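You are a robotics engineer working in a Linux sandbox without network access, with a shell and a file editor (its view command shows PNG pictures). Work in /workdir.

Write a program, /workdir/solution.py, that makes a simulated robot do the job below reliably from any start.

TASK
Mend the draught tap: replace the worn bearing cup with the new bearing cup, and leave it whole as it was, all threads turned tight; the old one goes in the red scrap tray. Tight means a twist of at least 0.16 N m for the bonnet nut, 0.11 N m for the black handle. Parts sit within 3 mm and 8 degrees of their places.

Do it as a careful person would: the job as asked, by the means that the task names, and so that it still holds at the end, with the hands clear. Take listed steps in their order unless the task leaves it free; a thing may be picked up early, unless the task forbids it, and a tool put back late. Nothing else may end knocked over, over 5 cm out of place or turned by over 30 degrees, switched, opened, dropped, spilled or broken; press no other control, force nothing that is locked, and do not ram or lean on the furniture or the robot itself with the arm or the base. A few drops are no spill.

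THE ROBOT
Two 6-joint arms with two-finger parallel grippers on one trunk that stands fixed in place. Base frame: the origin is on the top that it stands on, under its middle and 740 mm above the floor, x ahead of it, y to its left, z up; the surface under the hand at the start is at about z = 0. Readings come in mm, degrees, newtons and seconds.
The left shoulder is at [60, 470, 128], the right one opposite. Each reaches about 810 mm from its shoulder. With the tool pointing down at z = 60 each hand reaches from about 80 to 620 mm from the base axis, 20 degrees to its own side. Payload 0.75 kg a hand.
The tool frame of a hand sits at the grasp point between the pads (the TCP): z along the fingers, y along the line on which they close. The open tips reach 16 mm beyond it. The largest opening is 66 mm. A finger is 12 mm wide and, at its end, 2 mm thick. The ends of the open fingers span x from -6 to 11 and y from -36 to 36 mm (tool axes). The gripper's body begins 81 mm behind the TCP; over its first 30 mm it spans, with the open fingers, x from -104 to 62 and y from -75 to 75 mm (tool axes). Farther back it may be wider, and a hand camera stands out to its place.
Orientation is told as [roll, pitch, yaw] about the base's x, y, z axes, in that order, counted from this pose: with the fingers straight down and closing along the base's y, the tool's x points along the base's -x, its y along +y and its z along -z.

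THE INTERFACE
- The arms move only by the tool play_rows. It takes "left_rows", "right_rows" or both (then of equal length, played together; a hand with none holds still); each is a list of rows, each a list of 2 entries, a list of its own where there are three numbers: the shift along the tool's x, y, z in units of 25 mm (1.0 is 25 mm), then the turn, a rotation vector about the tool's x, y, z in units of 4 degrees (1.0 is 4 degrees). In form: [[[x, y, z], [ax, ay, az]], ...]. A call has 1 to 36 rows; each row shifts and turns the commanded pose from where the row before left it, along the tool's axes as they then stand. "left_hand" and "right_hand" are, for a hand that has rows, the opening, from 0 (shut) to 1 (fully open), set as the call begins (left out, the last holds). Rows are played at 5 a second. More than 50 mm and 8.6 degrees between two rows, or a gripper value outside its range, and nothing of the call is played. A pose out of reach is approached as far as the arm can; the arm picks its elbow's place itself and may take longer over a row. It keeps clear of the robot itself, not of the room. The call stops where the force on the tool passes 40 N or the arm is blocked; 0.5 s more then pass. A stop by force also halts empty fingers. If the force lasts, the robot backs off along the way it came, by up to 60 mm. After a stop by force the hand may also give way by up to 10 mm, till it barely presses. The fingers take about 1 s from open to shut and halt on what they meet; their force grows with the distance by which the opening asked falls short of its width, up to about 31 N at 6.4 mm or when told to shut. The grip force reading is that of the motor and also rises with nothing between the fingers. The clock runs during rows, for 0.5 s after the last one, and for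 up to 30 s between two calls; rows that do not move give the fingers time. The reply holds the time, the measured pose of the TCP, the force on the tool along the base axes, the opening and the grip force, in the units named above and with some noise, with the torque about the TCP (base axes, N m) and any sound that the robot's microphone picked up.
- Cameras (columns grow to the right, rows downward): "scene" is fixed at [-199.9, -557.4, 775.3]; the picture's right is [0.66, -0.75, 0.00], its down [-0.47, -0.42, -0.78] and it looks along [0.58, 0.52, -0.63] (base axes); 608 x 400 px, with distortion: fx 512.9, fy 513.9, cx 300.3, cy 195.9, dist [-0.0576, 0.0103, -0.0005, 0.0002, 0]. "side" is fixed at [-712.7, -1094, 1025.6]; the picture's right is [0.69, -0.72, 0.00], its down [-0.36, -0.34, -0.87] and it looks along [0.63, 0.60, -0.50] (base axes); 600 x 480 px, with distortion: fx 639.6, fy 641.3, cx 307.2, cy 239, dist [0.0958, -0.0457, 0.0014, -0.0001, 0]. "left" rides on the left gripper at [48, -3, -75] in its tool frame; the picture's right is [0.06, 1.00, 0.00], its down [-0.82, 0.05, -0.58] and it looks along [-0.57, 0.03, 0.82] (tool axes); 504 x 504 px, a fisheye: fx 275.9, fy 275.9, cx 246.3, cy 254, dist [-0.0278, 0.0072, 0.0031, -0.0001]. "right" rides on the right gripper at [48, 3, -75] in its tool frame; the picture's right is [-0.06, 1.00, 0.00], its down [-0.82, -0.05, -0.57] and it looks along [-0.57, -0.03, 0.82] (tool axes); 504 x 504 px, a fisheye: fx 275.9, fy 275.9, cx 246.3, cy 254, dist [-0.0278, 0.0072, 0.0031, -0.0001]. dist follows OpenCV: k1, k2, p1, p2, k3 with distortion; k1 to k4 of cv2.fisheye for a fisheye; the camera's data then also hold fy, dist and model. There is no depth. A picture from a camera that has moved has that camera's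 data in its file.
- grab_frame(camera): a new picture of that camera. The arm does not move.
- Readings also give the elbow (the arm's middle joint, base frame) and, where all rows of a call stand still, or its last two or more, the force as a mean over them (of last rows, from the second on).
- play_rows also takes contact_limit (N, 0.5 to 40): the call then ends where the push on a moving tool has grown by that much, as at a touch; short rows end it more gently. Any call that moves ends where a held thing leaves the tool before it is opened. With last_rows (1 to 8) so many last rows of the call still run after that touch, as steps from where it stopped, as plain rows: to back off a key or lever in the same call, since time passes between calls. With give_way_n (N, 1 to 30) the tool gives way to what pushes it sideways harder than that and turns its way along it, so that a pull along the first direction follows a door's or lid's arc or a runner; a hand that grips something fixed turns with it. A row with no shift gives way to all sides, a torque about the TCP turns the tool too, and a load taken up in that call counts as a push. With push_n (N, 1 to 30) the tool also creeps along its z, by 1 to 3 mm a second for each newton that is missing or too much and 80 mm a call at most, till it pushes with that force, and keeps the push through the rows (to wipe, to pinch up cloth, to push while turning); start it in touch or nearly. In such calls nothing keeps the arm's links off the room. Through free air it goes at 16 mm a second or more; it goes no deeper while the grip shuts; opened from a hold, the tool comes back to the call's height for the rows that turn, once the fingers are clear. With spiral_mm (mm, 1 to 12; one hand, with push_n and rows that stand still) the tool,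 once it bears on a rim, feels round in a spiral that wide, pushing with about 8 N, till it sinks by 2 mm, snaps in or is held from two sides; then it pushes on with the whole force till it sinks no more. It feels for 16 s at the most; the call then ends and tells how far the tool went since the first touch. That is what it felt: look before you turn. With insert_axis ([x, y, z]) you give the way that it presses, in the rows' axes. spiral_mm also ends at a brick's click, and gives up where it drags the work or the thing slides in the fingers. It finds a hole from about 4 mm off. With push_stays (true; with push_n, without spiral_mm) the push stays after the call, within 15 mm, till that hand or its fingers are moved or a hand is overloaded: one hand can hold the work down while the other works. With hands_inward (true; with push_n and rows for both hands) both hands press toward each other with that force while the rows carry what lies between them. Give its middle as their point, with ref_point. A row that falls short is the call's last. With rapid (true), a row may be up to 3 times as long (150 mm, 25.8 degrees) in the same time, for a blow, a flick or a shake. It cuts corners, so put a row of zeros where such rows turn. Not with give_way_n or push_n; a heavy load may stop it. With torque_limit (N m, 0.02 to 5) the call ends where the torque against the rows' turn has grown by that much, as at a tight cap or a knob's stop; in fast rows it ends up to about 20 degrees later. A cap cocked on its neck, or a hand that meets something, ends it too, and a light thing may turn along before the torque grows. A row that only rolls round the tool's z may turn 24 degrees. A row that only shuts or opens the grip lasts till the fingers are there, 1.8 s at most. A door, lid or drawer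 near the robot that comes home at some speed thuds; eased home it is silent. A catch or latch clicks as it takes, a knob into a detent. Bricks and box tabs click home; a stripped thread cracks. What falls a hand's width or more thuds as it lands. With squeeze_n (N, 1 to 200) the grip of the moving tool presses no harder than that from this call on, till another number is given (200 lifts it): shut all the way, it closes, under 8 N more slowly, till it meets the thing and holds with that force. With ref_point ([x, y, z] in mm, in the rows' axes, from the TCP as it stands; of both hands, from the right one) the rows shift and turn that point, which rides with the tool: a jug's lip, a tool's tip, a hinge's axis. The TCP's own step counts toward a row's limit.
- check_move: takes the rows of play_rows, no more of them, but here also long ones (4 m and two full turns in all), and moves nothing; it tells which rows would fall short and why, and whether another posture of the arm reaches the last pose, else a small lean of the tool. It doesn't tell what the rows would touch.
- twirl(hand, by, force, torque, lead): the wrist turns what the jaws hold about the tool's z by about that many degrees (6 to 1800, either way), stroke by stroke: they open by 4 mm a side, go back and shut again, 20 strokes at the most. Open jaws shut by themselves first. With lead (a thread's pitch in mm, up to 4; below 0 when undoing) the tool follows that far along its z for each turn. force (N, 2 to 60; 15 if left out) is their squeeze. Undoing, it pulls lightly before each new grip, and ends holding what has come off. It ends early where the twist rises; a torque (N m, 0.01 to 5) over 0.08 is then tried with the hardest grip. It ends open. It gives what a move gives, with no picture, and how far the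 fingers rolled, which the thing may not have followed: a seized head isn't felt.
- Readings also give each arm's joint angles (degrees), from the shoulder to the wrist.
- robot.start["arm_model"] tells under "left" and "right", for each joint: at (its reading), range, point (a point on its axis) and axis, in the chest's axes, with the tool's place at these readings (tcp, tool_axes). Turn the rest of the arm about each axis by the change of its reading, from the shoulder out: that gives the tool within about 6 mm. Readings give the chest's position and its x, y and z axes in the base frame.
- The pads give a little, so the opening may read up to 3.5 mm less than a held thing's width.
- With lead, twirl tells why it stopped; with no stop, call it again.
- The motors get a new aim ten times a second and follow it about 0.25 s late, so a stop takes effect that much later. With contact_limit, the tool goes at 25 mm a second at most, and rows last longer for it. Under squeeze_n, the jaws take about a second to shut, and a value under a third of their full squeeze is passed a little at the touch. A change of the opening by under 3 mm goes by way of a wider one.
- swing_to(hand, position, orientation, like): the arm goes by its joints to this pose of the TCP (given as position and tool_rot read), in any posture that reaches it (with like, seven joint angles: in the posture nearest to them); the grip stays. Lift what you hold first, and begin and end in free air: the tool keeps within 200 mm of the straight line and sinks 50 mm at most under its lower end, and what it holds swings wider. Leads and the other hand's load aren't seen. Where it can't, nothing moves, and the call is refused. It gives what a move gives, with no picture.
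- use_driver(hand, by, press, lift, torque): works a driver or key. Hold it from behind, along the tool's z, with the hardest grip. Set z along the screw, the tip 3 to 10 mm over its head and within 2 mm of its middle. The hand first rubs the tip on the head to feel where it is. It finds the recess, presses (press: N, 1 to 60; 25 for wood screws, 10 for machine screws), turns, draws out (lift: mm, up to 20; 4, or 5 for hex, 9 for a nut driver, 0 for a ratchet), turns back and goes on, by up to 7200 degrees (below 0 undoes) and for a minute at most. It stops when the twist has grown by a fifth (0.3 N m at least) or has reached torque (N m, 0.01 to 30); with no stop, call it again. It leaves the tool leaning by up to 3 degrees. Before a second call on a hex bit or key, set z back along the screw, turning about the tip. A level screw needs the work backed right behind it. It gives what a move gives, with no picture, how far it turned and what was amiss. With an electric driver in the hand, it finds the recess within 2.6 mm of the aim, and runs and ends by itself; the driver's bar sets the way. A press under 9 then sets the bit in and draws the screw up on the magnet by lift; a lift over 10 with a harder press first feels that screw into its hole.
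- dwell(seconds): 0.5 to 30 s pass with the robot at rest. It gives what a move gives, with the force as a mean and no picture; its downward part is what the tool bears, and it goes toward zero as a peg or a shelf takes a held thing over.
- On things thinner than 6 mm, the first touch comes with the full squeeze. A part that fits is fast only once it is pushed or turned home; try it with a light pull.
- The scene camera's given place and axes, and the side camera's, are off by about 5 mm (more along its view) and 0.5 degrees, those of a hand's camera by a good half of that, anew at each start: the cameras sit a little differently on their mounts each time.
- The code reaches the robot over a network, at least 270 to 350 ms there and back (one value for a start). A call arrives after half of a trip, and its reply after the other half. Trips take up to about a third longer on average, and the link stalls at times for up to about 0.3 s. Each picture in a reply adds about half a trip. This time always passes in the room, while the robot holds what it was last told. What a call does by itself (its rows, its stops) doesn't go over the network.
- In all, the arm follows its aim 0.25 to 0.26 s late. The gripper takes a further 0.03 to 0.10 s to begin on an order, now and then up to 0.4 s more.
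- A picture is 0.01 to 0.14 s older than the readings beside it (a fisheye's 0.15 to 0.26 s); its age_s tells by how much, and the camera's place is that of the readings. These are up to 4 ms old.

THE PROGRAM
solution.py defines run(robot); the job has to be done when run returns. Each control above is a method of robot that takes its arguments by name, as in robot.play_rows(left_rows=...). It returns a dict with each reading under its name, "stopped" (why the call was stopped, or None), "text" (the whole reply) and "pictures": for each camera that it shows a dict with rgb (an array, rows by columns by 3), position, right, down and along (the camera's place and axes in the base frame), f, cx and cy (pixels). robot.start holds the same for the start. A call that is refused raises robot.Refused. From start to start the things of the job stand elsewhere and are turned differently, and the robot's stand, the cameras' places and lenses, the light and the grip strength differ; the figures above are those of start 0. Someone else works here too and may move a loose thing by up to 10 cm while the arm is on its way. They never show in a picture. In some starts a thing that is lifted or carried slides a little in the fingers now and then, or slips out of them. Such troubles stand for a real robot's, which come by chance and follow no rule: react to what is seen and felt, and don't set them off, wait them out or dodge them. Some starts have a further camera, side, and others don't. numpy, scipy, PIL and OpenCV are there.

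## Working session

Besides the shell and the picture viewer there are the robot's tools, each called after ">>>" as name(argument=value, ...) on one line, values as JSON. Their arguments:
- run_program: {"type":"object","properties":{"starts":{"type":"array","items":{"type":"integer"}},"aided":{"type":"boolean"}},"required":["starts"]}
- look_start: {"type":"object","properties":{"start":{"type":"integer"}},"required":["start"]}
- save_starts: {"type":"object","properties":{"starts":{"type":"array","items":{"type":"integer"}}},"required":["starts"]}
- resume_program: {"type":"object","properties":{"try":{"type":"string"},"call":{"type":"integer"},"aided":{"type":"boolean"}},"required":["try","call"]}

Start 0 reads:
t: 0.0
left_position: [290.3, 203.7, 298.7]
left_tool_rot: [0.8, 0.7, -0.1]
left_force: [0.0, 0.3, 0.6]
left_torque: [0.01, 0.0, 0.02]
left_opening: 65.9
left_finger_force: 0.1
left_joint angles: [49.2, 1.0, 0.0, 75.2, 0.0, 104.9, 49.0]
left_elbow: [100.4, 423.9, 425.8]
right_position: [276.5, -82.4, 297.4]
right_tool_rot: [-1.1, 0.6, 0.5]
right_force: [-0.6, -0.3, -0.4]
right_torque: [0.05, -0.04, 0.01]
right_opening: 66.0
right_finger_force: 0.1
right_joint angles: [60.8, 22.9, 0.0, 44.4, 0.1, 114.0, 60.3]
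right_elbow: [145.2, -321.1, 382.0]
chest position: [0.1, -0.1, 128.0]
chest axes: [[1.0, 0.0004, 0.0], [-0.0004, 1.0, 0.0], [0.0, 0.0, 1.0]]
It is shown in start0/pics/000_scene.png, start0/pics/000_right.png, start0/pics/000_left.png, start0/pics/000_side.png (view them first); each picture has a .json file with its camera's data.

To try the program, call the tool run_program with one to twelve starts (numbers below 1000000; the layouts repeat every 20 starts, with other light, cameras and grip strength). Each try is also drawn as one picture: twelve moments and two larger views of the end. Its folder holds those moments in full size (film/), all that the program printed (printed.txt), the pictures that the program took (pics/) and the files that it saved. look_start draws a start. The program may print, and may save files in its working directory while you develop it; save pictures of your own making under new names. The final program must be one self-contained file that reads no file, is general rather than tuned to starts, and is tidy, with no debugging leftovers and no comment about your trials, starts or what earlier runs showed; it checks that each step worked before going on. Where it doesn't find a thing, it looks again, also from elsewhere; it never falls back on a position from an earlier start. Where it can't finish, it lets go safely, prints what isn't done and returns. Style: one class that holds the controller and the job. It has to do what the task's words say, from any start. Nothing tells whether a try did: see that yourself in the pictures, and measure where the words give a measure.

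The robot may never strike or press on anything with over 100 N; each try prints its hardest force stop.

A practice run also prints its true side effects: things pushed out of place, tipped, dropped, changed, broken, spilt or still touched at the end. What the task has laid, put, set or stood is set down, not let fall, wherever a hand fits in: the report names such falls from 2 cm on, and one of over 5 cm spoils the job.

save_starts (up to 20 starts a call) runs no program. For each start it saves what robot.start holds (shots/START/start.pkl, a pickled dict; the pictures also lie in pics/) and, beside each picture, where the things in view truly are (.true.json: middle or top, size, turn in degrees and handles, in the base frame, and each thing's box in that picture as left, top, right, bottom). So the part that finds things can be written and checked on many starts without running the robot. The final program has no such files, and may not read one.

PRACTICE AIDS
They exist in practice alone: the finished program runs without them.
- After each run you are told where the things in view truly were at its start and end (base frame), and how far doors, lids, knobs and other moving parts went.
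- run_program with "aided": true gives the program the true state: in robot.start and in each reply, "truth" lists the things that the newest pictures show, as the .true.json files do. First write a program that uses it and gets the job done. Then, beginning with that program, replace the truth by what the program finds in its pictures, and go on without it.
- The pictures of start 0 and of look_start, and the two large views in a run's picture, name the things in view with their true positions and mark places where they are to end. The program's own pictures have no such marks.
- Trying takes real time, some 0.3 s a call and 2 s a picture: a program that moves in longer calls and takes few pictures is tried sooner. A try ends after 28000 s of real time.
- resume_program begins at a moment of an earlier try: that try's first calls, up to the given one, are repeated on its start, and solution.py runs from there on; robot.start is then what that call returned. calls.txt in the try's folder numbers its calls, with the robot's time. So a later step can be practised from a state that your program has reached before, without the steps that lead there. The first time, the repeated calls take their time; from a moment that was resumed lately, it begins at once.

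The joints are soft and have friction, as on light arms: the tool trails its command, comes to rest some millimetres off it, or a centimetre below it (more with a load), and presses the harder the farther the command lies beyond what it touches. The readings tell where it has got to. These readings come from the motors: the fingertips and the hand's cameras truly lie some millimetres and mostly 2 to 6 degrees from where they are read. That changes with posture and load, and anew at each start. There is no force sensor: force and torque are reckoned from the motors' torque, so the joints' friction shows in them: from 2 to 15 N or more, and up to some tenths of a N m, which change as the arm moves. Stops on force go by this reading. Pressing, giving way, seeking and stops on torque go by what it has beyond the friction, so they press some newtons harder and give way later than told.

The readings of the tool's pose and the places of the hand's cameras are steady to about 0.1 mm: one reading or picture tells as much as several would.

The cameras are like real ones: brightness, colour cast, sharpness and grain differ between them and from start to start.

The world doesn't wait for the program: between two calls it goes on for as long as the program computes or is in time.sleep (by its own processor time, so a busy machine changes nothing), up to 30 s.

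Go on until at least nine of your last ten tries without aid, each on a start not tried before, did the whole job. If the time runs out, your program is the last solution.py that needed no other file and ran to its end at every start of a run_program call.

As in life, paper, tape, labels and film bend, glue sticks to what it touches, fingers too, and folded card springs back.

```bash
cd /workdir; ls -laR . | head -50; cat start0/pics/*.json; nproc; free -g; python3 -c "import cv2, scipy, numpy; print(cv2.__version__, scipy.__version__, numpy.__version__)"; pip list 2>/dev/null
```

```text
.:
total 16
drwxr-xr-x  4 agent agent 4096 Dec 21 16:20 .
drwxr-xr-x 22 root  root  4096 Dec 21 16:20 ..
drwxr-xr-x  2 agent agent 4096 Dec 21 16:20 pics
drwxr-xr-x  3 agent agent 4096 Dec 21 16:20 start0

./pics:
total 8
drwxr-xr-x 2 agent agent 4096 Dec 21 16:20 .
drwxr-xr-x 4 agent agent 4096 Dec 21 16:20 ..

./start0:
total 12
drwxr-xr-x 3 agent agent 4096 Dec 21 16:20 .
drwxr-xr-x 4 agent agent 4096 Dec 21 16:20 ..
drwxr-xr-x 2 agent agent 4096 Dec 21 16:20 pics

./start0/pics:
total 1276
drwxr-xr-x 2 agent agent   4096 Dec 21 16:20 .
drwxr-xr-x 3 agent agent   4096 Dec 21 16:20 ..
-rw-r--r-- 1 agent agent    272 Jan  1  1970 000_left.json
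-rw-r--r-- 1 agent agent 286298 Jan  1  1970 000_left.png
-rw-r--r-- 1 agent agent    273 Jan  1  1970 000_right.json
-rw-r--r-- 1 agent agent 298695 Jan  1  1970 000_right.png
-rw-r--r-- 1 agent agent    273 Jan  1  1970 000_scene.json
-rw-r--r-- 1 agent agent 321955 Jan  1  1970 000_scene.png
-rw-r--r-- 1 agent agent    278 Jan  1  1970 000_side.json
-rw-r--r-- 1 agent agent 369687 Jan  1  1970 000_side.png
{"position": [242.3, 199.1, 374.9], "right": [-0.0563, 0.9983, 0.0134], "down": [0.8233, 0.0388, 0.5662], "along": [0.5648, 0.0429, -0.8242], "f": 275.9, "cx": 246.3, "cy": 254.0, "fy": 275.9, "dist": [-0.0278, 0.0072, 0.0031, -0.0001], "model": "fisheye", "age_s": 0.231}{"position": [229.8, -78.3, 373.0], "right": [0.0517, 0.9984, -0.0215], "down": [0.8229, -0.0303, 0.5674], "along": [0.5659, -0.047, -0.8231], "f": 275.9, "cx": 246.3, "cy": 254.0, "fy": 275.9, "dist": [-0.0278, 0.0072, 0.0031, -0.0001], "model": "fisheye", "age_s": 0.204}{"position": [-199.9, -557.4, 775.3], "right": [0.6648, -0.747, 0.0], "down": [-0.4721, -0.4202, -0.775], "along": [0.5789, 0.5152, -0.632], "f": 512.9, "cx": 300.3, "cy": 195.9, "fy": 513.9, "dist": [-0.0576, 0.0103, -0.0005, 0.0002, 0], "model": "radial", "age_s": 0.123}{"position": [-712.7, -1094.0, 1025.6], "right": [0.6905, -0.7233, 0.0], "down": [-0.3602, -0.3438, -0.8672], "along": [0.6273, 0.5988, -0.4979], "f": 639.6, "cx": 307.2, "cy": 239.0, "fy": 641.3, "dist": [0.0958, -0.0457, 0.0014, -0.0001, 0], "model": "radial", "age_s": 0.112}2
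               total        used        free      shared  buff/cache   available
Mem:               3           0           3           0           0           3
Swap:              0           0           0
4.12.0 1.16.1 2.3.5
```

View /workdir/start0/pics/000_scene.png

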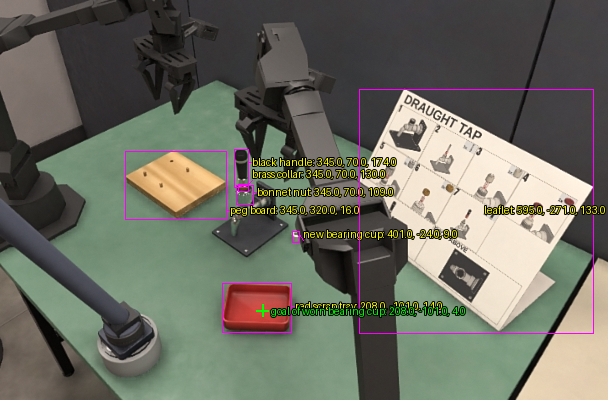

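View /workdir/start0/pics/000_right.png

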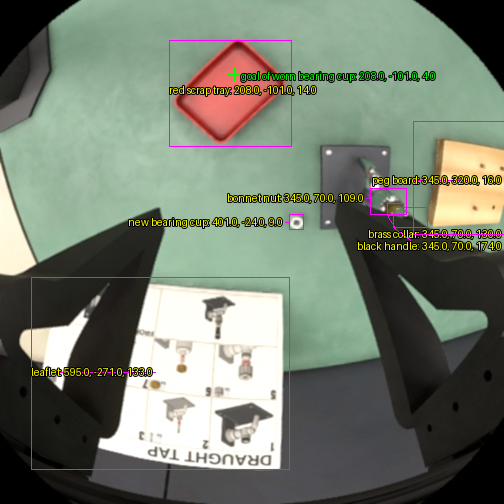

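View /workdir/start0/pics/000_left.png

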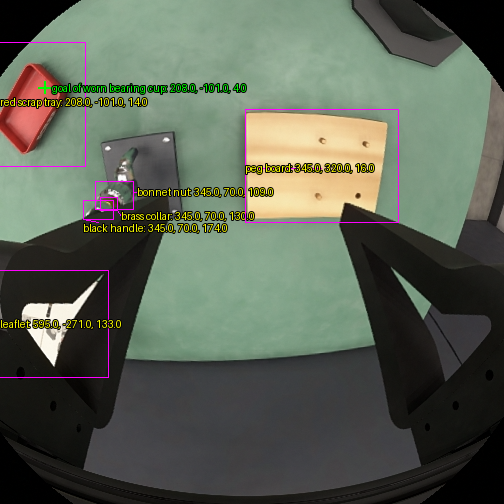

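View /workdir/start0/pics/000_side.png

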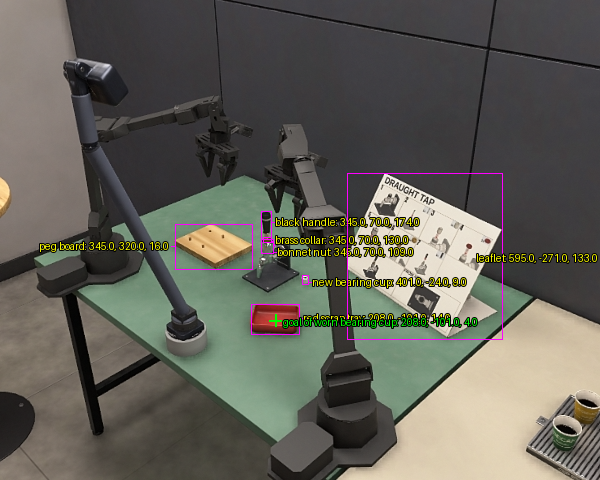

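>>> save_starts(starts=[0,1,2,3,4,5,6,7,8,9,10,11,12,13,14,15,16,17,18,19])

```text
shots/0: start.pkl, pics/000_scene.true.json, pics/000_right.true.json, pics/000_left.true.json, pics/000_side.true.json
shots/1: start.pkl, pics/000_scene.true.json, pics/000_right.true.json, pics/000_left.true.json, pics/000_side.true.json
shots/2: start.pkl, pics/000_scene.true.json, pics/000_right.true.json, pics/000_left.true.json, pics/000_side.true.json
shots/3: start.pkl, pics/000_scene.true.json, pics/000_right.true.json, pics/000_left.true.json, pics/000_side.true.json
shots/4: start.pkl, pics/000_scene.true.json, pics/000_right.true.json, pics/000_left.true.json, pics/000_side.true.json
shots/5: start.pkl, pics/000_scene.true.json, pics/000_right.true.json, pics/000_left.true.json, pics/000_side.true.json
shots/6: start.pkl, pics/000_scene.true.json, pics/000_right.true.json, pics/000_left.true.json, pics/000_side.true.json
shots/7: start.pkl, pics/000_scene.true.json, pics/000_right.true.json, pics/000_left.true.json, pics/000_side.true.json
shots/8: start.pkl, pics/000_scene.true.json, pics/000_right.true.json, pics/000_left.true.json, pics/000_side.true.json
shots/9: start.pkl, pics/000_scene.true.json, pics/000_right.true.json, pics/000_left.true.json, pics/000_side.true.json
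shots/10: start.pkl, pics/000_scene.true.json, pics/000_right.true.json, pics/000_left.true.json, pics/000_side.true.json
shots/11: start.pkl, pics/000_scene.true.json, pics/000_right.true.json, pics/000_left.true.json, pics/000_side.true.json
shots/12: start.pkl, pics/000_scene.true.json, pics/000_right.true.json, pics/000_left.true.json, pics/000_side.true.json
shots/13: start.pkl, pics/000_scene.true.json, pics/000_right.true.json, pics/000_left.true.json, pics/000_side.true.json
shots/14: start.pkl, pics/000_scene.true.json, pics/000_right.true.json, pics/000_left.true.json, pics/000_side.true.json
shots/15: start.pkl, pics/000_scene.true.json, pics/000_right.true.json, pics/000_left.true.json, pics/000_side.true.json
shots/16: start.pkl, pics/000_scene.true.json, pics/000_right.true.json, pics/000_left.true.json, pics/000_side.true.json
shots/17: start.pkl, pics/000_scene.true.json, pics/000_right.true.json, pics/000_left.true.json, pics/000_side.true.json
shots/18: start.pkl, pics/000_scene.true.json, pics/000_right.true.json, pics/000_left.true.json, pics/000_side.true.json
shots/19: start.pkl, pics/000_scene.true.json, pics/000_right.true.json, pics/000_left.true.json, pics/000_side.true.json
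```

```bash
cd /workdir; ls shots/0 shots/0/pics; cat shots/0/pics/000_scene.true.json; echo; python3 -c "
import pickle
s=pickle.load(open('shots/0/start.pkl','rb'))
for k,v in s.items():
    if k=='pictures':
        for c,p in v.items(): print(c,{a:(b if a!='rgb' else b.shape) for a,b in p.items()})
    else: print(k,repr(v))
"
```

```text
shots/0:
pics
start.pkl

shots/0/pics:
000_left.json
000_left.png
000_left.true.json
000_right.json
000_right.png
000_right.true.json
000_scene.json
000_scene.png
000_scene.true.json
000_side.json
000_side.png
000_side.true.json
{"time_s": 0.0, "things": [{"name": "new bearing cup", "centre": [401.0, -24.0, 9.0], "size": [18.0, 18.0, 17.0], "yaw": 54.0, "tilt": 0, "foot_top_z": [0.0, 17.0], "box": [292, 231, 299, 242]}, {"name": "brass collar", "centre": [345.0, 70.0, 130.0], "size": [20.0, 20.0, 12.0], "yaw": -90.0, "tilt": 0, "foot_top_z": [124.0, 136.0], "box": [238, 184, 248, 191]}, {"name": "bonnet nut", "centre": [345.0, 70.0, 109.0], "size": [34.0, 34.0, 31.0], "yaw": -90.0, "tilt": 0, "foot_top_z": [93.0, 124.0], "box": [236, 185, 253, 204]}, {"name": "black handle", "centre": [345.0, 70.0, 174.0], "size": [26.0, 26.0, 75.0], "yaw": -90.0, "tilt": 0, "foot_top_z": [137.0, 212.0], "box": [234, 149, 248, 187]}, {"name": "tap scrap", "top": [208.0, -101.0, 4.0], "size": [114.0, 84.0], "yaw": 129.0}, {"name": "red scrap tray", "centre": [208.0, -101.0, 14.0], "size": [120.0, 90.0, 28.0], "yaw": 129.0, "tilt": 0, "foot_top_z": [0.0, 28.0], "box": [222, 283, 291, 332]}, {"name": "peg board", "centre": [345.0, 320.0, 16.0], "size": [200.0, 150.0, 31.0], "yaw": -90.0, "tilt": 0, "foot_top_z": [0.0, 31.0], "box": [125, 151, 226, 219]}, {"name": "leaflet", "centre": [595.0, -271.0, 133.0], "size": [420.0, 193.0, 265.0], "yaw": -100.0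, "tilt": 0, "foot_top_z": [0.0, 265.0], "box": [359, 89, 593, 333]}]}
stopped None
text 't: 0.0\nleft_position: [290.3, 203.7, 298.7]\nleft_tool_rot: [0.8, 0.7, -0.1]\nleft_force: [0.0, 0.3, 0.6]\nleft_torque: [0.01, 0.0, 0.02]\nleft_opening: 65.9\nleft_finger_force: 0.1\nleft_joint angles: [49.2, 1.0, 0.0, 75.2, 0.0, 104.9, 49.0]\nleft_elbow: [100.4, 423.9, 425.8]\nright_position: [276.5, -82.4, 297.4]\nright_tool_rot: [-1.1, 0.6, 0.5]\nright_force: [-0.6, -0.3, -0.4]\nright_torque: [0.05, -0.04, 0.01]\nright_opening: 66.0\nright_finger_force: 0.1\nright_joint angles: [60.8, 22.9, 0.0, 44.4, 0.1, 114.0, 60.3]\nright_elbow: [145.2, -321.1, 382.0]\nchest position: [0.1, -0.1, 128.0]\nchest axes: [[1.0, 0.0004, 0.0], [-0.0004, 1.0, 0.0], [0.0, 0.0, 1.0]]'
t 0.0
left_position [290.3, 203.7, 298.7]
left_tool_rot [0.8, 0.7, -0.1]
left_force [0.0, 0.3, 0.6]
left_torque [0.01, 0.0, 0.02]
left_opening 65.9
left_finger_force 0.1
left_joint angles [49.2, 1.0, 0.0, 75.2, 0.0, 104.9, 49.0]
left_elbow [100.4, 423.9, 425.8]
right_position [276.5, -82.4, 297.4]
right_tool_rot [-1.1, 0.6, 0.5]
right_force [-0.6, -0.3, -0.4]
right_torque [0.05, -0.04, 0.01]
right_opening 66.0
right_finger_force 0.1
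right_joint angles [60.8, 22.9, 0.0, 44.4, 0.1, 114.0, 60.3]
right_elbow [145.2, -321.1, 382.0]
chest position [0.1, -0.1, 128.0]
chest axes [[1.0, 0.0004, 0.0], [-0.0004, 1.0, 0.0], [0.0, 0.0, 1.0]]
scene {'position': array([-199.9, -557.4,  775.3]), 'right': array([ 0.6648, -0.747 ,  0.    ]), 'down': array([-0.4721, -0.4202, -0.775 ]), 'along': array([ 0.5789,  0.5152, -0.632 ]), 'f': 512.9, 'cx': 300.3, 'cy': 195.9, 'fy': 513.9, 'dist': array([-0.0576,  0.0103, -0.0005,  0.0002,  0.    ]), 'model': 'radial', 'age_s': 0.123, 'rgb': (400, 608, 3)}
right {'position': array([229.8, -78.3, 373. ]), 'right': array([ 0.0517,  0.9984, -0.0215]), 'down': array([ 0.8229, -0.0303,  0.5674]), 'along': array([ 0.5659, -0.047 , -0.8231]), 'f': 275.9, 'cx': 246.3, 'cy': 254.0, 'fy': 275.9, 'dist': array([-0.0278,  0.0072,  0.0031, -0.0001]), 'model': 'fisheye', 'age_s': 0.204, 'rgb': (504, 504, 3)}
left {'position': array([242.3, 199.1, 374.9]), 'right': array([-0.0563,  0.9983,  0.0134]), 'down': array([0.8233, 0.0388, 0.5662]), 'along': array([ 0.5648,  0.0429, -0.8242]), 'f': 275.9, 'cx': 246.3, 'cy': 254.0, 'fy': 275.9, 'dist': array([-0.0278,  0.0072,  0.0031, -0.0001]), 'model': 'fisheye', 'age_s': 0.231, 'rgb': (504, 504, 3)}
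side {'position': array([ -712.7, -1094. ,  1025.6]), 'right': array([ 0.6905, -0.7233,  0.    ]), 'down': array([-0.3602, -0.3438, -0.8672]), 'along': array([ 0.6273,  0.5988, -0.4979]), 'f': 639.6, 'cx': 307.2, 'cy': 239.0, 'fy': 641.3, 'dist': array([ 0.0958, -0.0457,  0.0014, -0.0001,  0.    ]), 'model': 'radial', 'age_s': 0.112, 'rgb': (480, 600, 3)}
arm_model {'left': {'at': [49.16, 1.0, 0.0, 75.22, 0.01, 104.89, 48.98], 'range': [[-175.0, 175.0], [-104.0, 70.0], [0.0, 0.0], [2.0, 178.0], [-175.0, 175.0], [-105.0, 126.0], [-175.0, 175.0]], 'point': [[60.0, 470.0, -48.0], [60.0, 470.0, 0.0], [60.0, 470.0, 0.0], [102.4, 421.0, 299.0], [229.4, 274.0, 346.6], [292.9, 200.6, 370.4], [291.5, 202.1, 265.7]], 'axis': [[0.0, 0.0, -1.0], [0.7565, 0.6539, 0.0], [0.0, 0.0, 0.0], [0.7565, 0.6539, 0.0], [-0.6351, 0.7348, -0.2381], [0.7566, 0.6539, -0.0002], [0.0129, -0.0145, 0.9998]], 'slides': [False, False, False, False, False, False, False], 'tcp': [290.4, 203.5, 170.7], 'tool_axes': [[-0.9999, 0.0024, 0.0121], [0.0026, 0.9999, 0.0145], [-0.0121, 0.0145, -0.9998]]}, 'right': {'at': [60.8, 22.88, 0.0, 44.43, 0.06, 113.99, 60.28], 'range': [[-175.0, 175.0], [-104.0, 70.0], [0.0, 0.0], [2.0, 178.0], [-175.0, 175.0], [-105.0, 126.0], [-175.0, 175.0]], 'point': [[60.0, -470.0, -48.0], [60.0, -470.0, 0.0], [60.0, -470.0, 0.0], [143.7, -320.3, 253.3], [233.7, -159.2, 330.4], [278.7, -78.6, 369.0], [277.4, -80.7, 264.3]], 'axis': [[0.0, 0.0, 1.0], [-0.873, 0.4878, 0.0], [0.0, 0.0, 0.0], [-0.873, 0.4878, 0.0], [0.45, 0.8054, 0.3857], [-0.8732, 0.4874, 0.001], [-0.012, -0.0194, -0.9997]], 'slides': [False, False, False, False, False, False, False], 'tcp': [276.4, -82.5, 169.3], 'tool_axes': [[-0.9999, -0.0087, 0.0113], [-0.009, 0.9998, -0.0193], [-0.0112, -0.0194, -0.9998]]}}
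```

```bash
cd /workdir; python3 -c "
import json,pickle
for i in range(20):
    s=pickle.load(open(f'shots/{i}/start.pkl','rb'))
    print(i,list(s['pictures']), s['left_position'], s['right_position'], s['chest position'])
    seen={}
    for c in s['pictures']:
        d=json.load(open(f'shots/{i}/pics/000_{c}.true.json'))
        for t in (d if isinstance(d,list) else d.get('things',d)):
            seen.setdefault(t['name'] if isinstance(t,dict) else t, t)
    for k,t in seen.items(): print('   ',{a:b for a,b in t.items() if a!='box'})
" | cut -c1-220 | head -120
```

```text
0 ['scene', 'right', 'left', 'side'] [290.3, 203.7, 298.7] [276.5, -82.4, 297.4] [0.1, -0.1, 128.0]
    {'name': 'new bearing cup', 'centre': [401.0, -24.0, 9.0], 'size': [18.0, 18.0, 17.0], 'yaw': 54.0, 'tilt': 0, 'foot_top_z': [0.0, 17.0]}
    {'name': 'brass collar', 'centre': [345.0, 70.0, 130.0], 'size': [20.0, 20.0, 12.0], 'yaw': -90.0, 'tilt': 0, 'foot_top_z': [124.0, 136.0]}
    {'name': 'bonnet nut', 'centre': [345.0, 70.0, 109.0], 'size': [34.0, 34.0, 31.0], 'yaw': -90.0, 'tilt': 0, 'foot_top_z': [93.0, 124.0]}
    {'name': 'black handle', 'centre': [345.0, 70.0, 174.0], 'size': [26.0, 26.0, 75.0], 'yaw': -90.0, 'tilt': 0, 'foot_top_z': [137.0, 212.0]}
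    {'name': 'tap scrap', 'top': [208.0, -101.0, 4.0], 'size': [114.0, 84.0], 'yaw': 129.0}
    {'name': 'red scrap tray', 'centre': [208.0, -101.0, 14.0], 'size': [120.0, 90.0, 28.0], 'yaw': 129.0, 'tilt': 0, 'foot_top_z': [0.0, 28.0]}
    {'name': 'peg board', 'centre': [345.0, 320.0, 16.0], 'size': [200.0, 150.0, 31.0], 'yaw': -90.0, 'tilt': 0, 'foot_top_z': [0.0, 31.0]}
    {'name': 'leaflet', 'centre': [595.0, -271.0, 133.0], 'size': [420.0, 193.0, 265.0], 'yaw': -100.0, 'tilt': 0, 'foot_top_z': [0.0, 265.0]}
1 ['scene', 'right', 'left', 'side'] [284.7, 53.7, 296.9] [260.9, -123.6, 298.0] [-0.0, 0.1, 127.9]
    {'name': 'new bearing cup', 'centre': [357.0, -129.0, 9.0], 'size': [18.0, 18.0, 17.0], 'yaw': 139.0, 'tilt': 0, 'foot_top_z': [0.0, 17.0]}
    {'name': 'brass collar', 'centre': [245.0, 20.0, 130.0], 'size': [20.0, 20.0, 12.0], 'yaw': -90.0, 'tilt': 0, 'foot_top_z': [124.0, 136.0]}
    {'name': 'bonnet nut', 'centre': [245.0, 20.0, 109.0], 'size': [34.0, 34.0, 31.0], 'yaw': -90.0, 'tilt': 0, 'foot_top_z': [93.0, 124.0]}
    {'name': 'black handle', 'centre': [245.0, 20.0, 174.0], 'size': [26.0, 26.0, 75.0], 'yaw': -90.0, 'tilt': 0, 'foot_top_z': [137.0, 212.0]}
    {'name': 'tap scrap', 'top': [255.0, -270.0, 4.0], 'size': [114.0, 84.0], 'yaw': -90.0}
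    {'name': 'red scrap tray', 'centre': [255.0, -270.0, 14.0], 'size': [120.0, 90.0, 28.0], 'yaw': -90.0, 'tilt': 0, 'foot_top_z': [0.0, 28.0]}
    {'name': 'leaflet', 'centre': [549.0, -196.0, 133.0], 'size': [420.0, 193.0, 265.0], 'yaw': -89.0, 'tilt': 0, 'foot_top_z': [0.0, 265.0]}
    {'name': 'peg board', 'centre': [245.0, 270.0, 16.0], 'size': [200.0, 150.0, 31.0], 'yaw': -90.0, 'tilt': 0, 'foot_top_z': [0.0, 31.0]}
2 ['scene', 'right', 'left', 'side'] [304.9, 179.3, 298.2] [281.1, -63.1, 297.2] [0.1, 0.0, 127.9]
    {'name': 'new bearing cup', 'centre': [393.0, -75.0, 9.0], 'size': [18.0, 18.0, 17.0], 'yaw': 140.0, 'tilt': 0, 'foot_top_z': [0.0, 17.0]}
    {'name': 'brass collar', 'centre': [345.0, 70.0, 130.0], 'size': [20.0, 20.0, 12.0], 'yaw': -90.0, 'tilt': 0, 'foot_top_z': [124.0, 136.0]}
    {'name': 'bonnet nut', 'centre': [345.0, 70.0, 109.0], 'size': [34.0, 34.0, 31.0], 'yaw': -90.0, 'tilt': 0, 'foot_top_z': [93.0, 124.0]}
    {'name': 'black handle', 'centre': [345.0, 70.0, 174.0], 'size': [26.0, 26.0, 75.0], 'yaw': -90.0, 'tilt': 0, 'foot_top_z': [137.0, 212.0]}
    {'name': 'tap scrap', 'top': [247.0, -130.0, 4.0], 'size': [114.0, 84.0], 'yaw': 34.0}
    {'name': 'red scrap tray', 'centre': [247.0, -130.0, 14.0], 'size': [120.0, 90.0, 28.0], 'yaw': 34.0, 'tilt': 0, 'foot_top_z': [0.0, 28.0]}
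    {'name': 'peg board', 'centre': [345.0, 320.0, 16.0], 'size': [200.0, 150.0, 31.0], 'yaw': -90.0, 'tilt': 0, 'foot_top_z': [0.0, 31.0]}
    {'name': 'leaflet', 'centre': [605.0, -188.0, 133.0], 'size': [420.0, 193.0, 265.0], 'yaw': -108.0, 'tilt': 0, 'foot_top_z': [0.0, 265.0]}
3 ['scene', 'right', 'left', 'side'] [396.7, 468.4, 290.8] [297.7, -189.8, 299.0] [-0.2, -0.2, 127.9]
    {'name': 'new bearing cup', 'centre': [310.0, -230.0, 9.0], 'size': [18.0, 18.0, 17.0], 'yaw': -139.0, 'tilt': 0, 'foot_top_z': [0.0, 17.0]}
    {'name': 'brass collar', 'centre': [345.0, -30.0, 130.0], 'size': [20.0, 20.0, 12.0], 'yaw': -90.0, 'tilt': 0, 'foot_top_z': [124.0, 136.0]}
    {'name': 'bonnet nut', 'centre': [345.0, -30.0, 109.0], 'size': [34.0, 34.0, 31.0], 'yaw': -90.0, 'tilt': 0, 'foot_top_z': [93.0, 124.0]}
    {'name': 'black handle', 'centre': [345.0, -30.0, 174.0], 'size': [26.0, 26.0, 75.0], 'yaw': -90.0, 'tilt': 0, 'foot_top_z': [137.0, 212.0]}
    {'name': 'tap scrap', 'top': [355.0, -320.0, 4.0], 'size': [114.0, 84.0], 'yaw': -90.0}
    {'name': 'red scrap tray', 'centre': [355.0, -320.0, 14.0], 'size': [120.0, 90.0, 28.0], 'yaw': -90.0, 'tilt': 0, 'foot_top_z': [0.0, 28.0]}
    {'name': 'leaflet', 'centre': [519.0, -348.0, 133.0], 'size': [420.0, 193.0, 265.0], 'yaw': -91.0, 'tilt': 0, 'foot_top_z': [0.0, 265.0]}
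    {'name': 'peg board', 'centre': [345.0, 220.0, 16.0], 'size': [200.0, 150.0, 31.0], 'yaw': -90.0, 'tilt': 0, 'foot_top_z': [0.0, 31.0]}
4 ['scene', 'right', 'left', 'side'] [295.5, 196.1, 299.1] [276.3, -81.8, 297.7] [-0.0, -0.1, 128.1]
    {'name': 'new bearing cup', 'centre': [333.0, -218.0, 9.0], 'size': [18.0, 18.0, 17.0], 'yaw': -79.0, 'tilt': 0, 'foot_top_z': [0.0, 17.0]}
    {'name': 'brass collar', 'centre': [345.0, 70.0, 130.0], 'size': [20.0, 20.0, 12.0], 'yaw': -90.0, 'tilt': 0, 'foot_top_z': [124.0, 136.0]}
    {'name': 'bonnet nut', 'centre': [345.0, 70.0, 109.0], 'size': [34.0, 34.0, 31.0], 'yaw': -90.0, 'tilt': 0, 'foot_top_z': [93.0, 124.0]}
    {'name': 'black handle', 'centre': [345.0, 70.0, 174.0], 'size': [26.0, 26.0, 75.0], 'yaw': -90.0, 'tilt': 0, 'foot_top_z': [137.0, 212.0]}
    {'name': 'tap scrap', 'top': [375.0, -56.0, 4.0], 'size': [114.0, 84.0], 'yaw': -84.0}
    {'name': 'red scrap tray', 'centre': [375.0, -56.0, 14.0], 'size': [120.0, 90.0, 28.0], 'yaw': -84.0, 'tilt': 0, 'foot_top_z': [0.0, 28.0]}
    {'name': 'peg board', 'centre': [345.0, 320.0, 16.0], 'size': [200.0, 150.0, 31.0], 'yaw': -90.0, 'tilt': 0, 'foot_top_z': [0.0, 31.0]}
    {'name': 'leaflet', 'centre': [603.0, -216.0, 133.0], 'size': [420.0, 193.0, 265.0], 'yaw': -99.0, 'tilt': 0, 'foot_top_z': [0.0, 265.0]}
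5 ['scene', 'right', 'left', 'side'] [281.2, 69.0, 297.0] [294.9, -195.4, 321.2] [0.0, -0.2, 128.2]
    {'name': 'new bearing cup', 'centre': [141.0, -136.0, 9.0], 'size': [18.0, 18.0, 17.0], 'yaw': 158.0, 'tilt': 0, 'foot_top_z': [0.0, 17.0]}
    {'name': 'brass collar', 'centre': [245.0, -30.0, 130.0], 'size': [20.0, 20.0, 12.0], 'yaw': -90.0, 'tilt': 0, 'foot_top_z': [124.0, 136.0]}
    {'name': 'bonnet nut', 'centre': [245.0, -30.0, 109.0], 'size': [34.0, 34.0, 31.0], 'yaw': -90.0, 'tilt': 0, 'foot_top_z': [93.0, 124.0]}
    {'name': 'black handle', 'centre': [245.0, -30.0, 174.0], 'size': [26.0, 26.0, 75.0], 'yaw': -90.0, 'tilt': 0, 'foot_top_z': [137.0, 212.0]}
    {'name': 'tap scrap', 'top': [275.0, -191.0, 4.0], 'size': [114.0, 84.0], 'yaw': 84.0}
    {'name': 'red scrap tray', 'centre': [275.0, -191.0, 14.0], 'size': [120.0, 90.0, 28.0], 'yaw': 84.0, 'tilt': 0, 'foot_top_z': [0.0, 28.0]}
    {'name': 'peg board', 'centre': [245.0, 220.0, 16.0], 'size': [200.0, 150.0, 31.0], 'yaw': -90.0, 'tilt': 0, 'foot_top_z': [0.0, 31.0]}
    {'name': 'leaflet', 'centre': [560.0, -202.0, 133.0], 'size': [420.0, 193.0, 265.0], 'yaw': -88.0, 'tilt': 0, 'foot_top_z': [0.0, 265.0]}
6 ['scene', 'right', 'left', 'side'] [312.5, 166.0, 297.6] [278.1, -75.3, 297.1] [0.1, 0.0, 128.1]
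    {'name': 'new bearing cup', 'centre': [381.0, -69.0, 9.0], 'size': [18.0, 18.0, 17.0], 'yaw': 105.0, 'tilt': 0, 'foot_top_z': [0.0, 17.0]}
    {'name': 'brass collar', 'centre': [345.0, 70.0, 130.0], 'size': [20.0, 20.0, 12.0], 'yaw': -90.0, 'tilt': 0, 'foot_top_z': [124.0, 136.0]}
    {'name': 'bonnet nut', 'centre': [345.0, 70.0, 109.0], 'size': [34.0, 34.0, 31.0], 'yaw': -90.0, 'tilt': 0, 'foot_top_z': [93.0, 124.0]}
    {'name': 'black handle', 'centre': [345.0, 70.0, 174.0], 'size': [26.0, 26.0, 75.0], 'yaw': -90.0, 'tilt': 0, 'foot_top_z': [137.0, 212.0]}
    {'name': 'tap scrap', 'top': [355.0, -220.0, 4.0], 'size': [114.0, 84.0], 'yaw': -90.0}
    {'name': 'peg board', 'centre': [345.0, 320.0, 16.0], 'size': [200.0, 150.0, 31.0], 'yaw': -90.0, 'tilt': 0, 'foot_top_z': [0.0, 31.0]}
    {'name': 'red scrap tray', 'centre': [355.0, -220.0, 14.0], 'size': [120.0, 90.0, 28.0], 'yaw': -90.0, 'tilt': 0, 'foot_top_z': [0.0, 28.0]}
    {'name': 'leaflet', 'centre': [597.0, -78.0, 133.0], 'size': [420.0, 193.0, 265.0], 'yaw': -77.0, 'tilt': 0, 'foot_top_z': [0.0, 265.0]}
7 ['scene', 'right', 'left', 'side'] [305.8, 178.7, 298.2] [281.7, -60.6, 296.8] [-0.1, 0.0, 127.8]
    {'name': 'new bearing cup', 'centre': [235.0, -132.0, 9.0], 'size': [18.0, 18.0, 17.0], 'yaw': -117.0, 'tilt': 0, 'foot_top_z': [0.0, 17.0]}
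    {'name': 'brass collar', 'centre': [345.0, 70.0, 130.0], 'size': [20.0, 20.0, 12.0], 'yaw': -90.0, 'tilt': 0, 'foot_top_z': [124.0, 136.0]}
    {'name': 'bonnet nut', 'centre': [345.0, 70.0, 109.0], 'size': [34.0, 34.0, 31.0], 'yaw': -90.0, 'tilt': 0, 'foot_top_z': [93.0, 124.0]}
    {'name': 'black handle', 'centre': [345.0, 70.0, 174.0], 'size': [26.0, 26.0, 75.0], 'yaw': -90.0, 'tilt': 0, 'foot_top_z': [137.0, 212.0]}
    {'name': 'tap scrap', 'top': [335.0, -89.0, 4.0], 'size': [114.0, 84.0], 'yaw': 80.0}
    {'name': 'red scrap tray', 'centre': [335.0, -89.0, 14.0], 'size': [120.0, 90.0, 28.0], 'yaw': 80.0, 'tilt': 0, 'foot_top_z': [0.0, 28.0]}
    {'name': 'peg board', 'centre': [345.0, 320.0, 16.0], 'size': [200.0, 150.0, 31.0], 'yaw': -90.0, 'tilt': 0, 'foot_top_z': [0.0, 31.0]}
    {'name': 'leaflet', 'centre': [607.0, -235.0, 133.0], 'size': [420.0, 193.0, 265.0], 'yaw': -80.0, 'tilt': 0, 'foot_top_z': [0.0, 265.0]}
8 ['scene', 'right', 'left', 'side'] [259.9, 127.6, 297.8] [265.2, -113.1, 298.2] [-0.1, -0.0, 128.1]
    {'name': 'new bearing cup', 'centre': [414.0, -35.0, 9.0], 'size': [18.0, 18.0, 17.0], 'yaw': 34.0, 'tilt': 0, 'foot_top_z': [0.0, 17.0]}
    {'name': 'brass collar', 'centre': [345.0, 70.0, 130.0], 'size': [20.0, 20.0, 12.0], 'yaw': -90.0, 'tilt': 0, 'foot_top_z': [124.0, 136.0]}
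    {'name': 'bonnet nut', 'centre': [345.0, 70.0, 109.0], 'size': [34.0, 34.0, 31.0], 'yaw': -90.0, 'tilt': 0, 'foot_top_z': [93.0, 124.0]}
    {'name': 'black handle', 'centre': [345.0, 70.0, 174.0], 'size': [26.0, 26.0, 75.0], 'yaw': -90.0, 'tilt': 0, 'foot_top_z': [137.0, 212.0]}
    {'name': 'tap scrap', 'top': [355.0, -220.0, 4.0], 'size': [114.0, 84.0], 'yaw': -90.0}
    {'name': 'red scrap tray', 'centre': [355.0, -220.0, 14.0], 'size': [120.0, 90.0, 28.0], 'yaw': -90.0, 'tilt': 0, 'foot_top_z': [0.0, 28.0]}
    {'name': 'peg board', 'centre': [345.0, 320.0, 16.0], 'size': [200.0, 150.0, 31.0], 'yaw': -90.0, 'tilt': 0, 'foot_top_z': [0.0, 31.0]}
    {'name': 'leaflet', 'centre': [559.0, -90.0, 133.0], 'size': [420.0, 193.0, 265.0], 'yaw': -91.0, 'tilt': 0, 'foot_top_z': [0.0, 265.0]}
9 ['scene', 'right', 'left', 'side'] [300.1, 470.1, 324.1] [289.7, -203.9, 320.6] [0.1, -0.1, 127.9]
    {'name': 'new bearing cup', 'centre': [196.0, -228.0, 9.0], 'size': [18.0, 18.0, 17.0], 'yaw': -1.0, 'tilt': 0, 'foot_top_z': [0.0, 17.0]}
    {'name': 'brass collar', 'centre': [245.0, -30.0, 130.0], 'size': [20.0, 20.0, 12.0], 'yaw': -90.0, 'tilt': 0, 'foot_top_z': [124.0, 136.0]}
    {'name': 'bonnet nut', 'centre': [245.0, -30.0, 109.0], 'size': [34.0, 34.0, 31.0], 'yaw': -90.0, 'tilt': 0, 'foot_top_z': [93.0, 124.0]}
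    {'name': 'black handle', 'centre': [245.0, -30.0, 174.0], 'size': [26.0, 26.0, 75.0], 'yaw': -90.0, 'tilt': 0, 'foot_top_z': [137.0, 212.0]}
    {'name': 'tap scrap', 'top': [255.0, -320.0, 4.0], 'size': [114.0, 84.0], 'yaw': -90.0}
    {'name': 'red scrap tray', 'centre': [255.0, -320.0, 14.0], 'size': [120.0, 90.0, 28.0], 'yaw': -90.0, 'tilt': 0, 'foot_top_z': [0.0, 28.0]}
    {'name': 'leaflet', 'centre': [507.0, -341.0, 133.0], 'size': [420.0, 193.0, 265.0], 'yaw': -101.0, 'tilt': 0, 'foot_top_z': [0.0, 265.0]}
    {'name': 'peg board', 'centre': [245.0, 220.0, 16.0], 'size': [200.0, 150.0, 31.0], 'yaw': -90.0, 'tilt': 0, 'foot_top_z': [0.0, 31.0]}
10 ['scene', 'right', 'left', 'side'] [267.6, 109.8, 298.2] [272.6, -92.0, 297.3] [0.1, 0.0, 128.1]
    {'name': 'new bearing cup', 'centre': [245.0, -148.0, 9.0], 'size': [18.0, 18.0, 17.0], 'yaw': 34.0, 'tilt': 0, 'foot_top_z': [0.0, 17.0]}
    {'name': 'brass collar', 'centre': [345.0, 70.0, 130.0], 'size': [20.0, 20.0, 12.0], 'yaw': -90.0, 'tilt': 0, 'foot_top_z': [124.0, 136.0]}
    {'name': 'bonnet nut', 'centre': [345.0, 70.0, 109.0], 'size': [34.0, 34.0, 31.0], 'yaw': -90.0, 'tilt': 0, 'foot_top_z': [93.0, 124.0]}
    {'name': 'black handle', 'centre': [345.0, 70.0, 174.0], 'size': [26.0, 26.0, 75.0], 'yaw': -90.0, 'tilt': 0, 'foot_top_z': [137.0, 212.0]}
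    {'name': 'tap scrap', 'top': [355.0, -220.0, 4.0], 'size': [114.0, 84.0], 'yaw': -90.0}
    {'name': 'red scrap tray', 'centre': [355.0, -220.0, 14.0], 'size': [120.0, 90.0, 28.0], 'yaw': -90.0, 'tilt': 0, 'foot_top_z': [0.0, 28.0]}
    {'name': 'peg board', 'centre': [345.0, 320.0, 16.0], 'size': [200.0, 150.0, 31.0], 'yaw': -90.0, 'tilt': 0, 'foot_top_z': [0.0, 31.0]}
    {'name': 'leaflet', 'centre': [623.0, -92.0, 133.0], 'size': [420.0, 193.0, 265.0], 'yaw': -92.0, 'tilt': 0, 'foot_top_z': [0.0, 265.0]}
11 ['scene', 'right', 'left', 'side'] [266.7, 112.6, 297.5] [260.8, -123.8, 298.2] [0.1, -0.1, 127.9]
    {'name': 'new bearing cup', 'centre': [377.0, -157.0, 9.0], 'size': [18.0, 18.0, 17.0], 'yaw': -31.0, 'tilt': 0, 'foot_top_z': [0.0, 17.0]}
    {'name': 'brass collar', 'centre': [345.0, 20.0, 130.0], 'size': [20.0, 20.0, 12.0], 'yaw': -90.0, 'tilt': 0, 'foot_top_z': [124.0, 136.0]}
    {'name': 'bonnet nut', 'centre': [345.0, 20.0, 109.0], 'size': [34.0, 34.0, 31.0], 'yaw': -90.0, 'tilt': 0, 'foot_top_z': [93.0, 124.0]}
    {'name': 'black handle', 'centre': [345.0, 20.0, 174.0], 'size': [26.0, 26.0, 75.0], 'yaw': -90.0, 'tilt': 0, 'foot_top_z': [137.0, 212.0]}
    {'name': 'tap scrap', 'top': [221.0, -40.0, 4.0], 'size': [114.0, 84.0], 'yaw': -38.0}
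    {'name': 'red scrap tray', 'centre': [221.0, -40.0, 14.0], 'size': [120.0, 90.0, 28.0], 'yaw': -38.0, 'tilt': 0, 'foot_top_z': [0.0, 28.0]}
    {'name': 'peg board', 'centre': [345.0, 270.0, 16.0], 'size': [200.0, 150.0, 31.0], 'yaw': -90.0, 'tilt': 0, 'foot_top_z': [0.0, 31.0]}
    {'name': 'leaflet', 'centre': [574.0, -218.0, 133.0], 'size': [420.0, 193.0, 265.0], 'yaw': -95.0, 'tilt': 0, 'foot_top_z': [0.0, 265.0]}
12 ['scene', 'right', 'left', 'side'] [300.1, 471.1, 324.1] [290.7, -202.9, 298.7] [0.0, 0.1, 128.1]
    {'name': 'new bearing cup', 'centre': [249.0, -122.0, 9.0], 'size': [18.0, 18.0, 17.0], 'yaw': -133.0, 'tilt': 0, 'foot_top_z': [0.0, 17.0]}
    {'name': 'brass collar', 'centre': [245.0, -30.0, 130.0], 'size': [20.0, 20.0, 12.0], 'yaw': -90.0, 'tilt': 0, 'foot_top_z': [124.0, 136.0]}
    {'name': 'bonnet nut', 'centre': [245.0, -30.0, 109.0], 'size': [34.0, 34.0, 31.0], 'yaw': -90.0, 'tilt': 0, 'foot_top_z': [93.0, 124.0]}
    {'name': 'black handle', 'centre': [245.0, -30.0, 174.0], 'size': [26.0, 26.0, 75.0], 'yaw': -90.0, 'tilt': 0, 'foot_top_z': [137.0, 212.0]}
    {'name': 'tap scrap', 'top': [206.0, -290.0, 4.0], 'size': [114.0, 84.0], 'yaw': 140.0}
    {'name': 'leaflet', 'centre': [474.0, -260.0, 133.0], 'size': [420.0, 193.0, 265.0], 'yaw': -106.0, 'tilt': 0, 'foot_top_z': [0.0, 265.0]}
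    {'name': 'red scrap tray', 'centre': [206.0, -290.0, 14.0], 'size': [120.0, 90.0, 28.0], 'yaw': 140.0, 'tilt': 0, 'foot_top_z': [0.0, 28.0]}
    {'name': 'peg board', 'centre': [245.0, 220.0, 16.0], 'size': [200.0, 150.0, 31.0], 'yaw': -90.0, 'tilt': 0, 'foot_top_z': [0.0, 31.0]}
13 ['scene', 'right', 'left', 'side'] [274.8, 90.6, 297.6] [259.8, -126.6, 298.0] [-0.1, -0.1, 128.1]
    {'name': 'new bearing cup', 'centre': [308.0, 131.0, 9.0], 'size': [18.0, 18.0, 17.0], 'yaw': 32.0, 'tilt': 0, 'foot_top_z': [0.0, 17.0]}
    {'name': 'brass collar', 'centre': [345.0, 20.0, 130.0], 'size': [20.0, 20.0, 12.0], 'yaw': -90.0, 'tilt': 0, 'foot_top_z': [124.0, 136.0]}
```

```bash
cd /workdir; mkdir -p dev; cat > dev/lay.py <<'E'
import json,pickle,numpy as np
import matplotlib
E
python3 -c "
import json,pickle
for i in range(20):
    s=pickle.load(open(f'shots/{i}/start.pkl','rb'))
    seen={}
    for c in s['pictures']:
        d=json.load(open(f'shots/{i}/pics/000_{c}.true.json'))
        for t in d['things']:
            seen.setdefault(t['name'], t)
    f=lambda n: (seen[n]['centre'][:2],seen[n]['yaw']) if n in seen else None
    print(i,len(s['pictures']),'tap',f('black handle'),'cup',f('new bearing cup'),'tray',f('red scrap tray'),'peg',f('peg board'),'leaf',f('leaflet'), s['pictures']['scene']['position'], s['pictures']['left']['rgb'].shape)
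"
python3 -c "
import pickle,cv2,numpy as np
ims=[]
for i in range(20):
    s=pickle.load(open(f'shots/{i}/start.pkl','rb'))
    ims.append(cv2.resize(s['pictures']['scene']['rgb'][:,:,::-1],(456,300),interpolation=cv2.INTER_AREA))
cv2.imwrite('dev/scenes.png',np.vstack([np.hstack(ims[i*4:i*4+4]) for i in range(5)]))
"
```

```text
0 4 tap ([345.0, 70.0], -90.0) cup ([401.0, -24.0], 54.0) tray ([208.0, -101.0], 129.0) peg ([345.0, 320.0], -90.0) leaf ([595.0, -271.0], -100.0) [-199.9 -557.4  775.3] (504, 504, 3)
1 4 tap ([245.0, 20.0], -90.0) cup ([357.0, -129.0], 139.0) tray ([255.0, -270.0], -90.0) peg ([245.0, 270.0], -90.0) leaf ([549.0, -196.0], -89.0) [  39.2 -606.6  817.5] (504, 504, 3)
2 4 tap ([345.0, 70.0], -90.0) cup ([393.0, -75.0], 140.0) tray ([247.0, -130.0], 34.0) peg ([345.0, 320.0], -90.0) leaf ([605.0, -188.0], -108.0) [ 561.3 -586.7  716.6] (504, 504, 3)
3 4 tap ([345.0, -30.0], -90.0) cup ([310.0, -230.0], -139.0) tray ([355.0, -320.0], -90.0) peg ([345.0, 220.0], -90.0) leaf ([519.0, -348.0], -91.0) [-200.6  590.5  822.6] (504, 504, 3)
4 4 tap ([345.0, 70.0], -90.0) cup ([333.0, -218.0], -79.0) tray ([375.0, -56.0], -84.0) peg ([345.0, 320.0], -90.0) leaf ([603.0, -216.0], -99.0) [620.9 521.4 647.8] (504, 504, 3)
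5 4 tap ([245.0, -30.0], -90.0) cup ([141.0, -136.0], 158.0) tray ([275.0, -191.0], 84.0) peg ([245.0, 220.0], -90.0) leaf ([560.0, -202.0], -88.0) [-209.9  248.4  741.2] (504, 504, 3)
6 4 tap ([345.0, 70.0], -90.0) cup ([381.0, -69.0], 105.0) tray ([355.0, -220.0], -90.0) peg ([345.0, 320.0], -90.0) leaf ([597.0, -78.0], -77.0) [ 584.8 -522.7  761.3] (504, 504, 3)
7 4 tap ([345.0, 70.0], -90.0) cup ([235.0, -132.0], -117.0) tray ([335.0, -89.0], 80.0) peg ([345.0, 320.0], -90.0) leaf ([607.0, -235.0], -80.0) [ 210.9 -778.6  708.9] (504, 504, 3)
8 4 tap ([345.0, 70.0], -90.0) cup ([414.0, -35.0], 34.0) tray ([355.0, -220.0], -90.0) peg ([345.0, 320.0], -90.0) leaf ([559.0, -90.0], -91.0) [ 350.4 -598.1  740.7] (504, 504, 3)
9 4 tap ([245.0, -30.0], -90.0) cup ([196.0, -228.0], -1.0) tray ([255.0, -320.0], -90.0) peg ([245.0, 220.0], -90.0) leaf ([507.0, -341.0], -101.0) [-130.   594.6  886.1] (504, 504, 3)
10 4 tap ([345.0, 70.0], -90.0) cup ([245.0, -148.0], 34.0) tray ([355.0, -220.0], -90.0) peg ([345.0, 320.0], -90.0) leaf ([623.0, -92.0], -92.0) [ 415.2 -516.6  804.2] (504, 504, 3)
11 4 tap ([345.0, 20.0], -90.0) cup ([377.0, -157.0], -31.0) tray ([221.0, -40.0], -38.0) peg ([345.0, 270.0], -90.0) leaf ([574.0, -218.0], -95.0) [ 230.5 -734.3  740.5] (504, 504, 3)
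12 4 tap ([245.0, -30.0], -90.0) cup ([249.0, -122.0], -133.0) tray ([206.0, -290.0], 140.0) peg ([245.0, 220.0], -90.0) leaf ([474.0, -260.0], -106.0) [-32.7 638.8 869.2] (504, 504, 3)
13 4 tap ([345.0, 20.0], -90.0) cup ([308.0, 131.0], 32.0) tray ([344.0, -223.0], -14.0) peg ([345.0, 270.0], -90.0) leaf ([628.0, -177.0], -92.0) [511.9 446.  762.3] (504, 504, 3)
14 4 tap ([345.0, 70.0], -90.0) cup ([348.0, 161.0], 24.0) tray ([231.0, -100.0], -123.0) peg ([345.0, 320.0], -90.0) leaf ([595.0, -99.0], -92.0) [-240.5  496.6  605.1] (504, 504, 3)
15 4 tap ([345.0, -30.0], -90.0) cup ([331.0, 54.0], -127.0) tray ([223.0, -132.0], 97.0) peg ([345.0, 220.0], -90.0) leaf ([528.0, -318.0], -82.0) [-211.5  344.7  687. ] (504, 504, 3)
16 4 tap ([345.0, 70.0], -90.0) cup ([479.0, 39.0], 70.0) tray ([419.0, -44.0], 7.0) peg ([345.0, 320.0], -90.0) leaf ([617.0, -103.0], -93.0) [-46.1 407.5 764.6] (504, 504, 3)
17 4 tap ([345.0, 70.0], -90.0) cup ([285.0, -84.0], 88.0) tray ([407.0, -76.0], 29.0) peg ([345.0, 320.0], -90.0) leaf ([635.0, -124.0], -99.0) [628.8 316.1 824.8] (504, 504, 3)
18 4 tap ([345.0, 70.0], -90.0) cup ([459.0, 118.0], 64.0) tray ([212.0, -127.0], -87.0) peg ([345.0, 320.0], -90.0) leaf ([478.0, -273.0], -84.0) [-171.8  386.9  738.4] (504, 504, 3)
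19 4 tap ([345.0, 70.0], -90.0) cup ([410.0, -90.0], 45.0) tray ([277.0, -96.0], 51.0) peg ([345.0, 320.0], -90.0) leaf ([625.0, -90.0], -92.0) [ 329.3 -581.5  779.6] (504, 504, 3)
```

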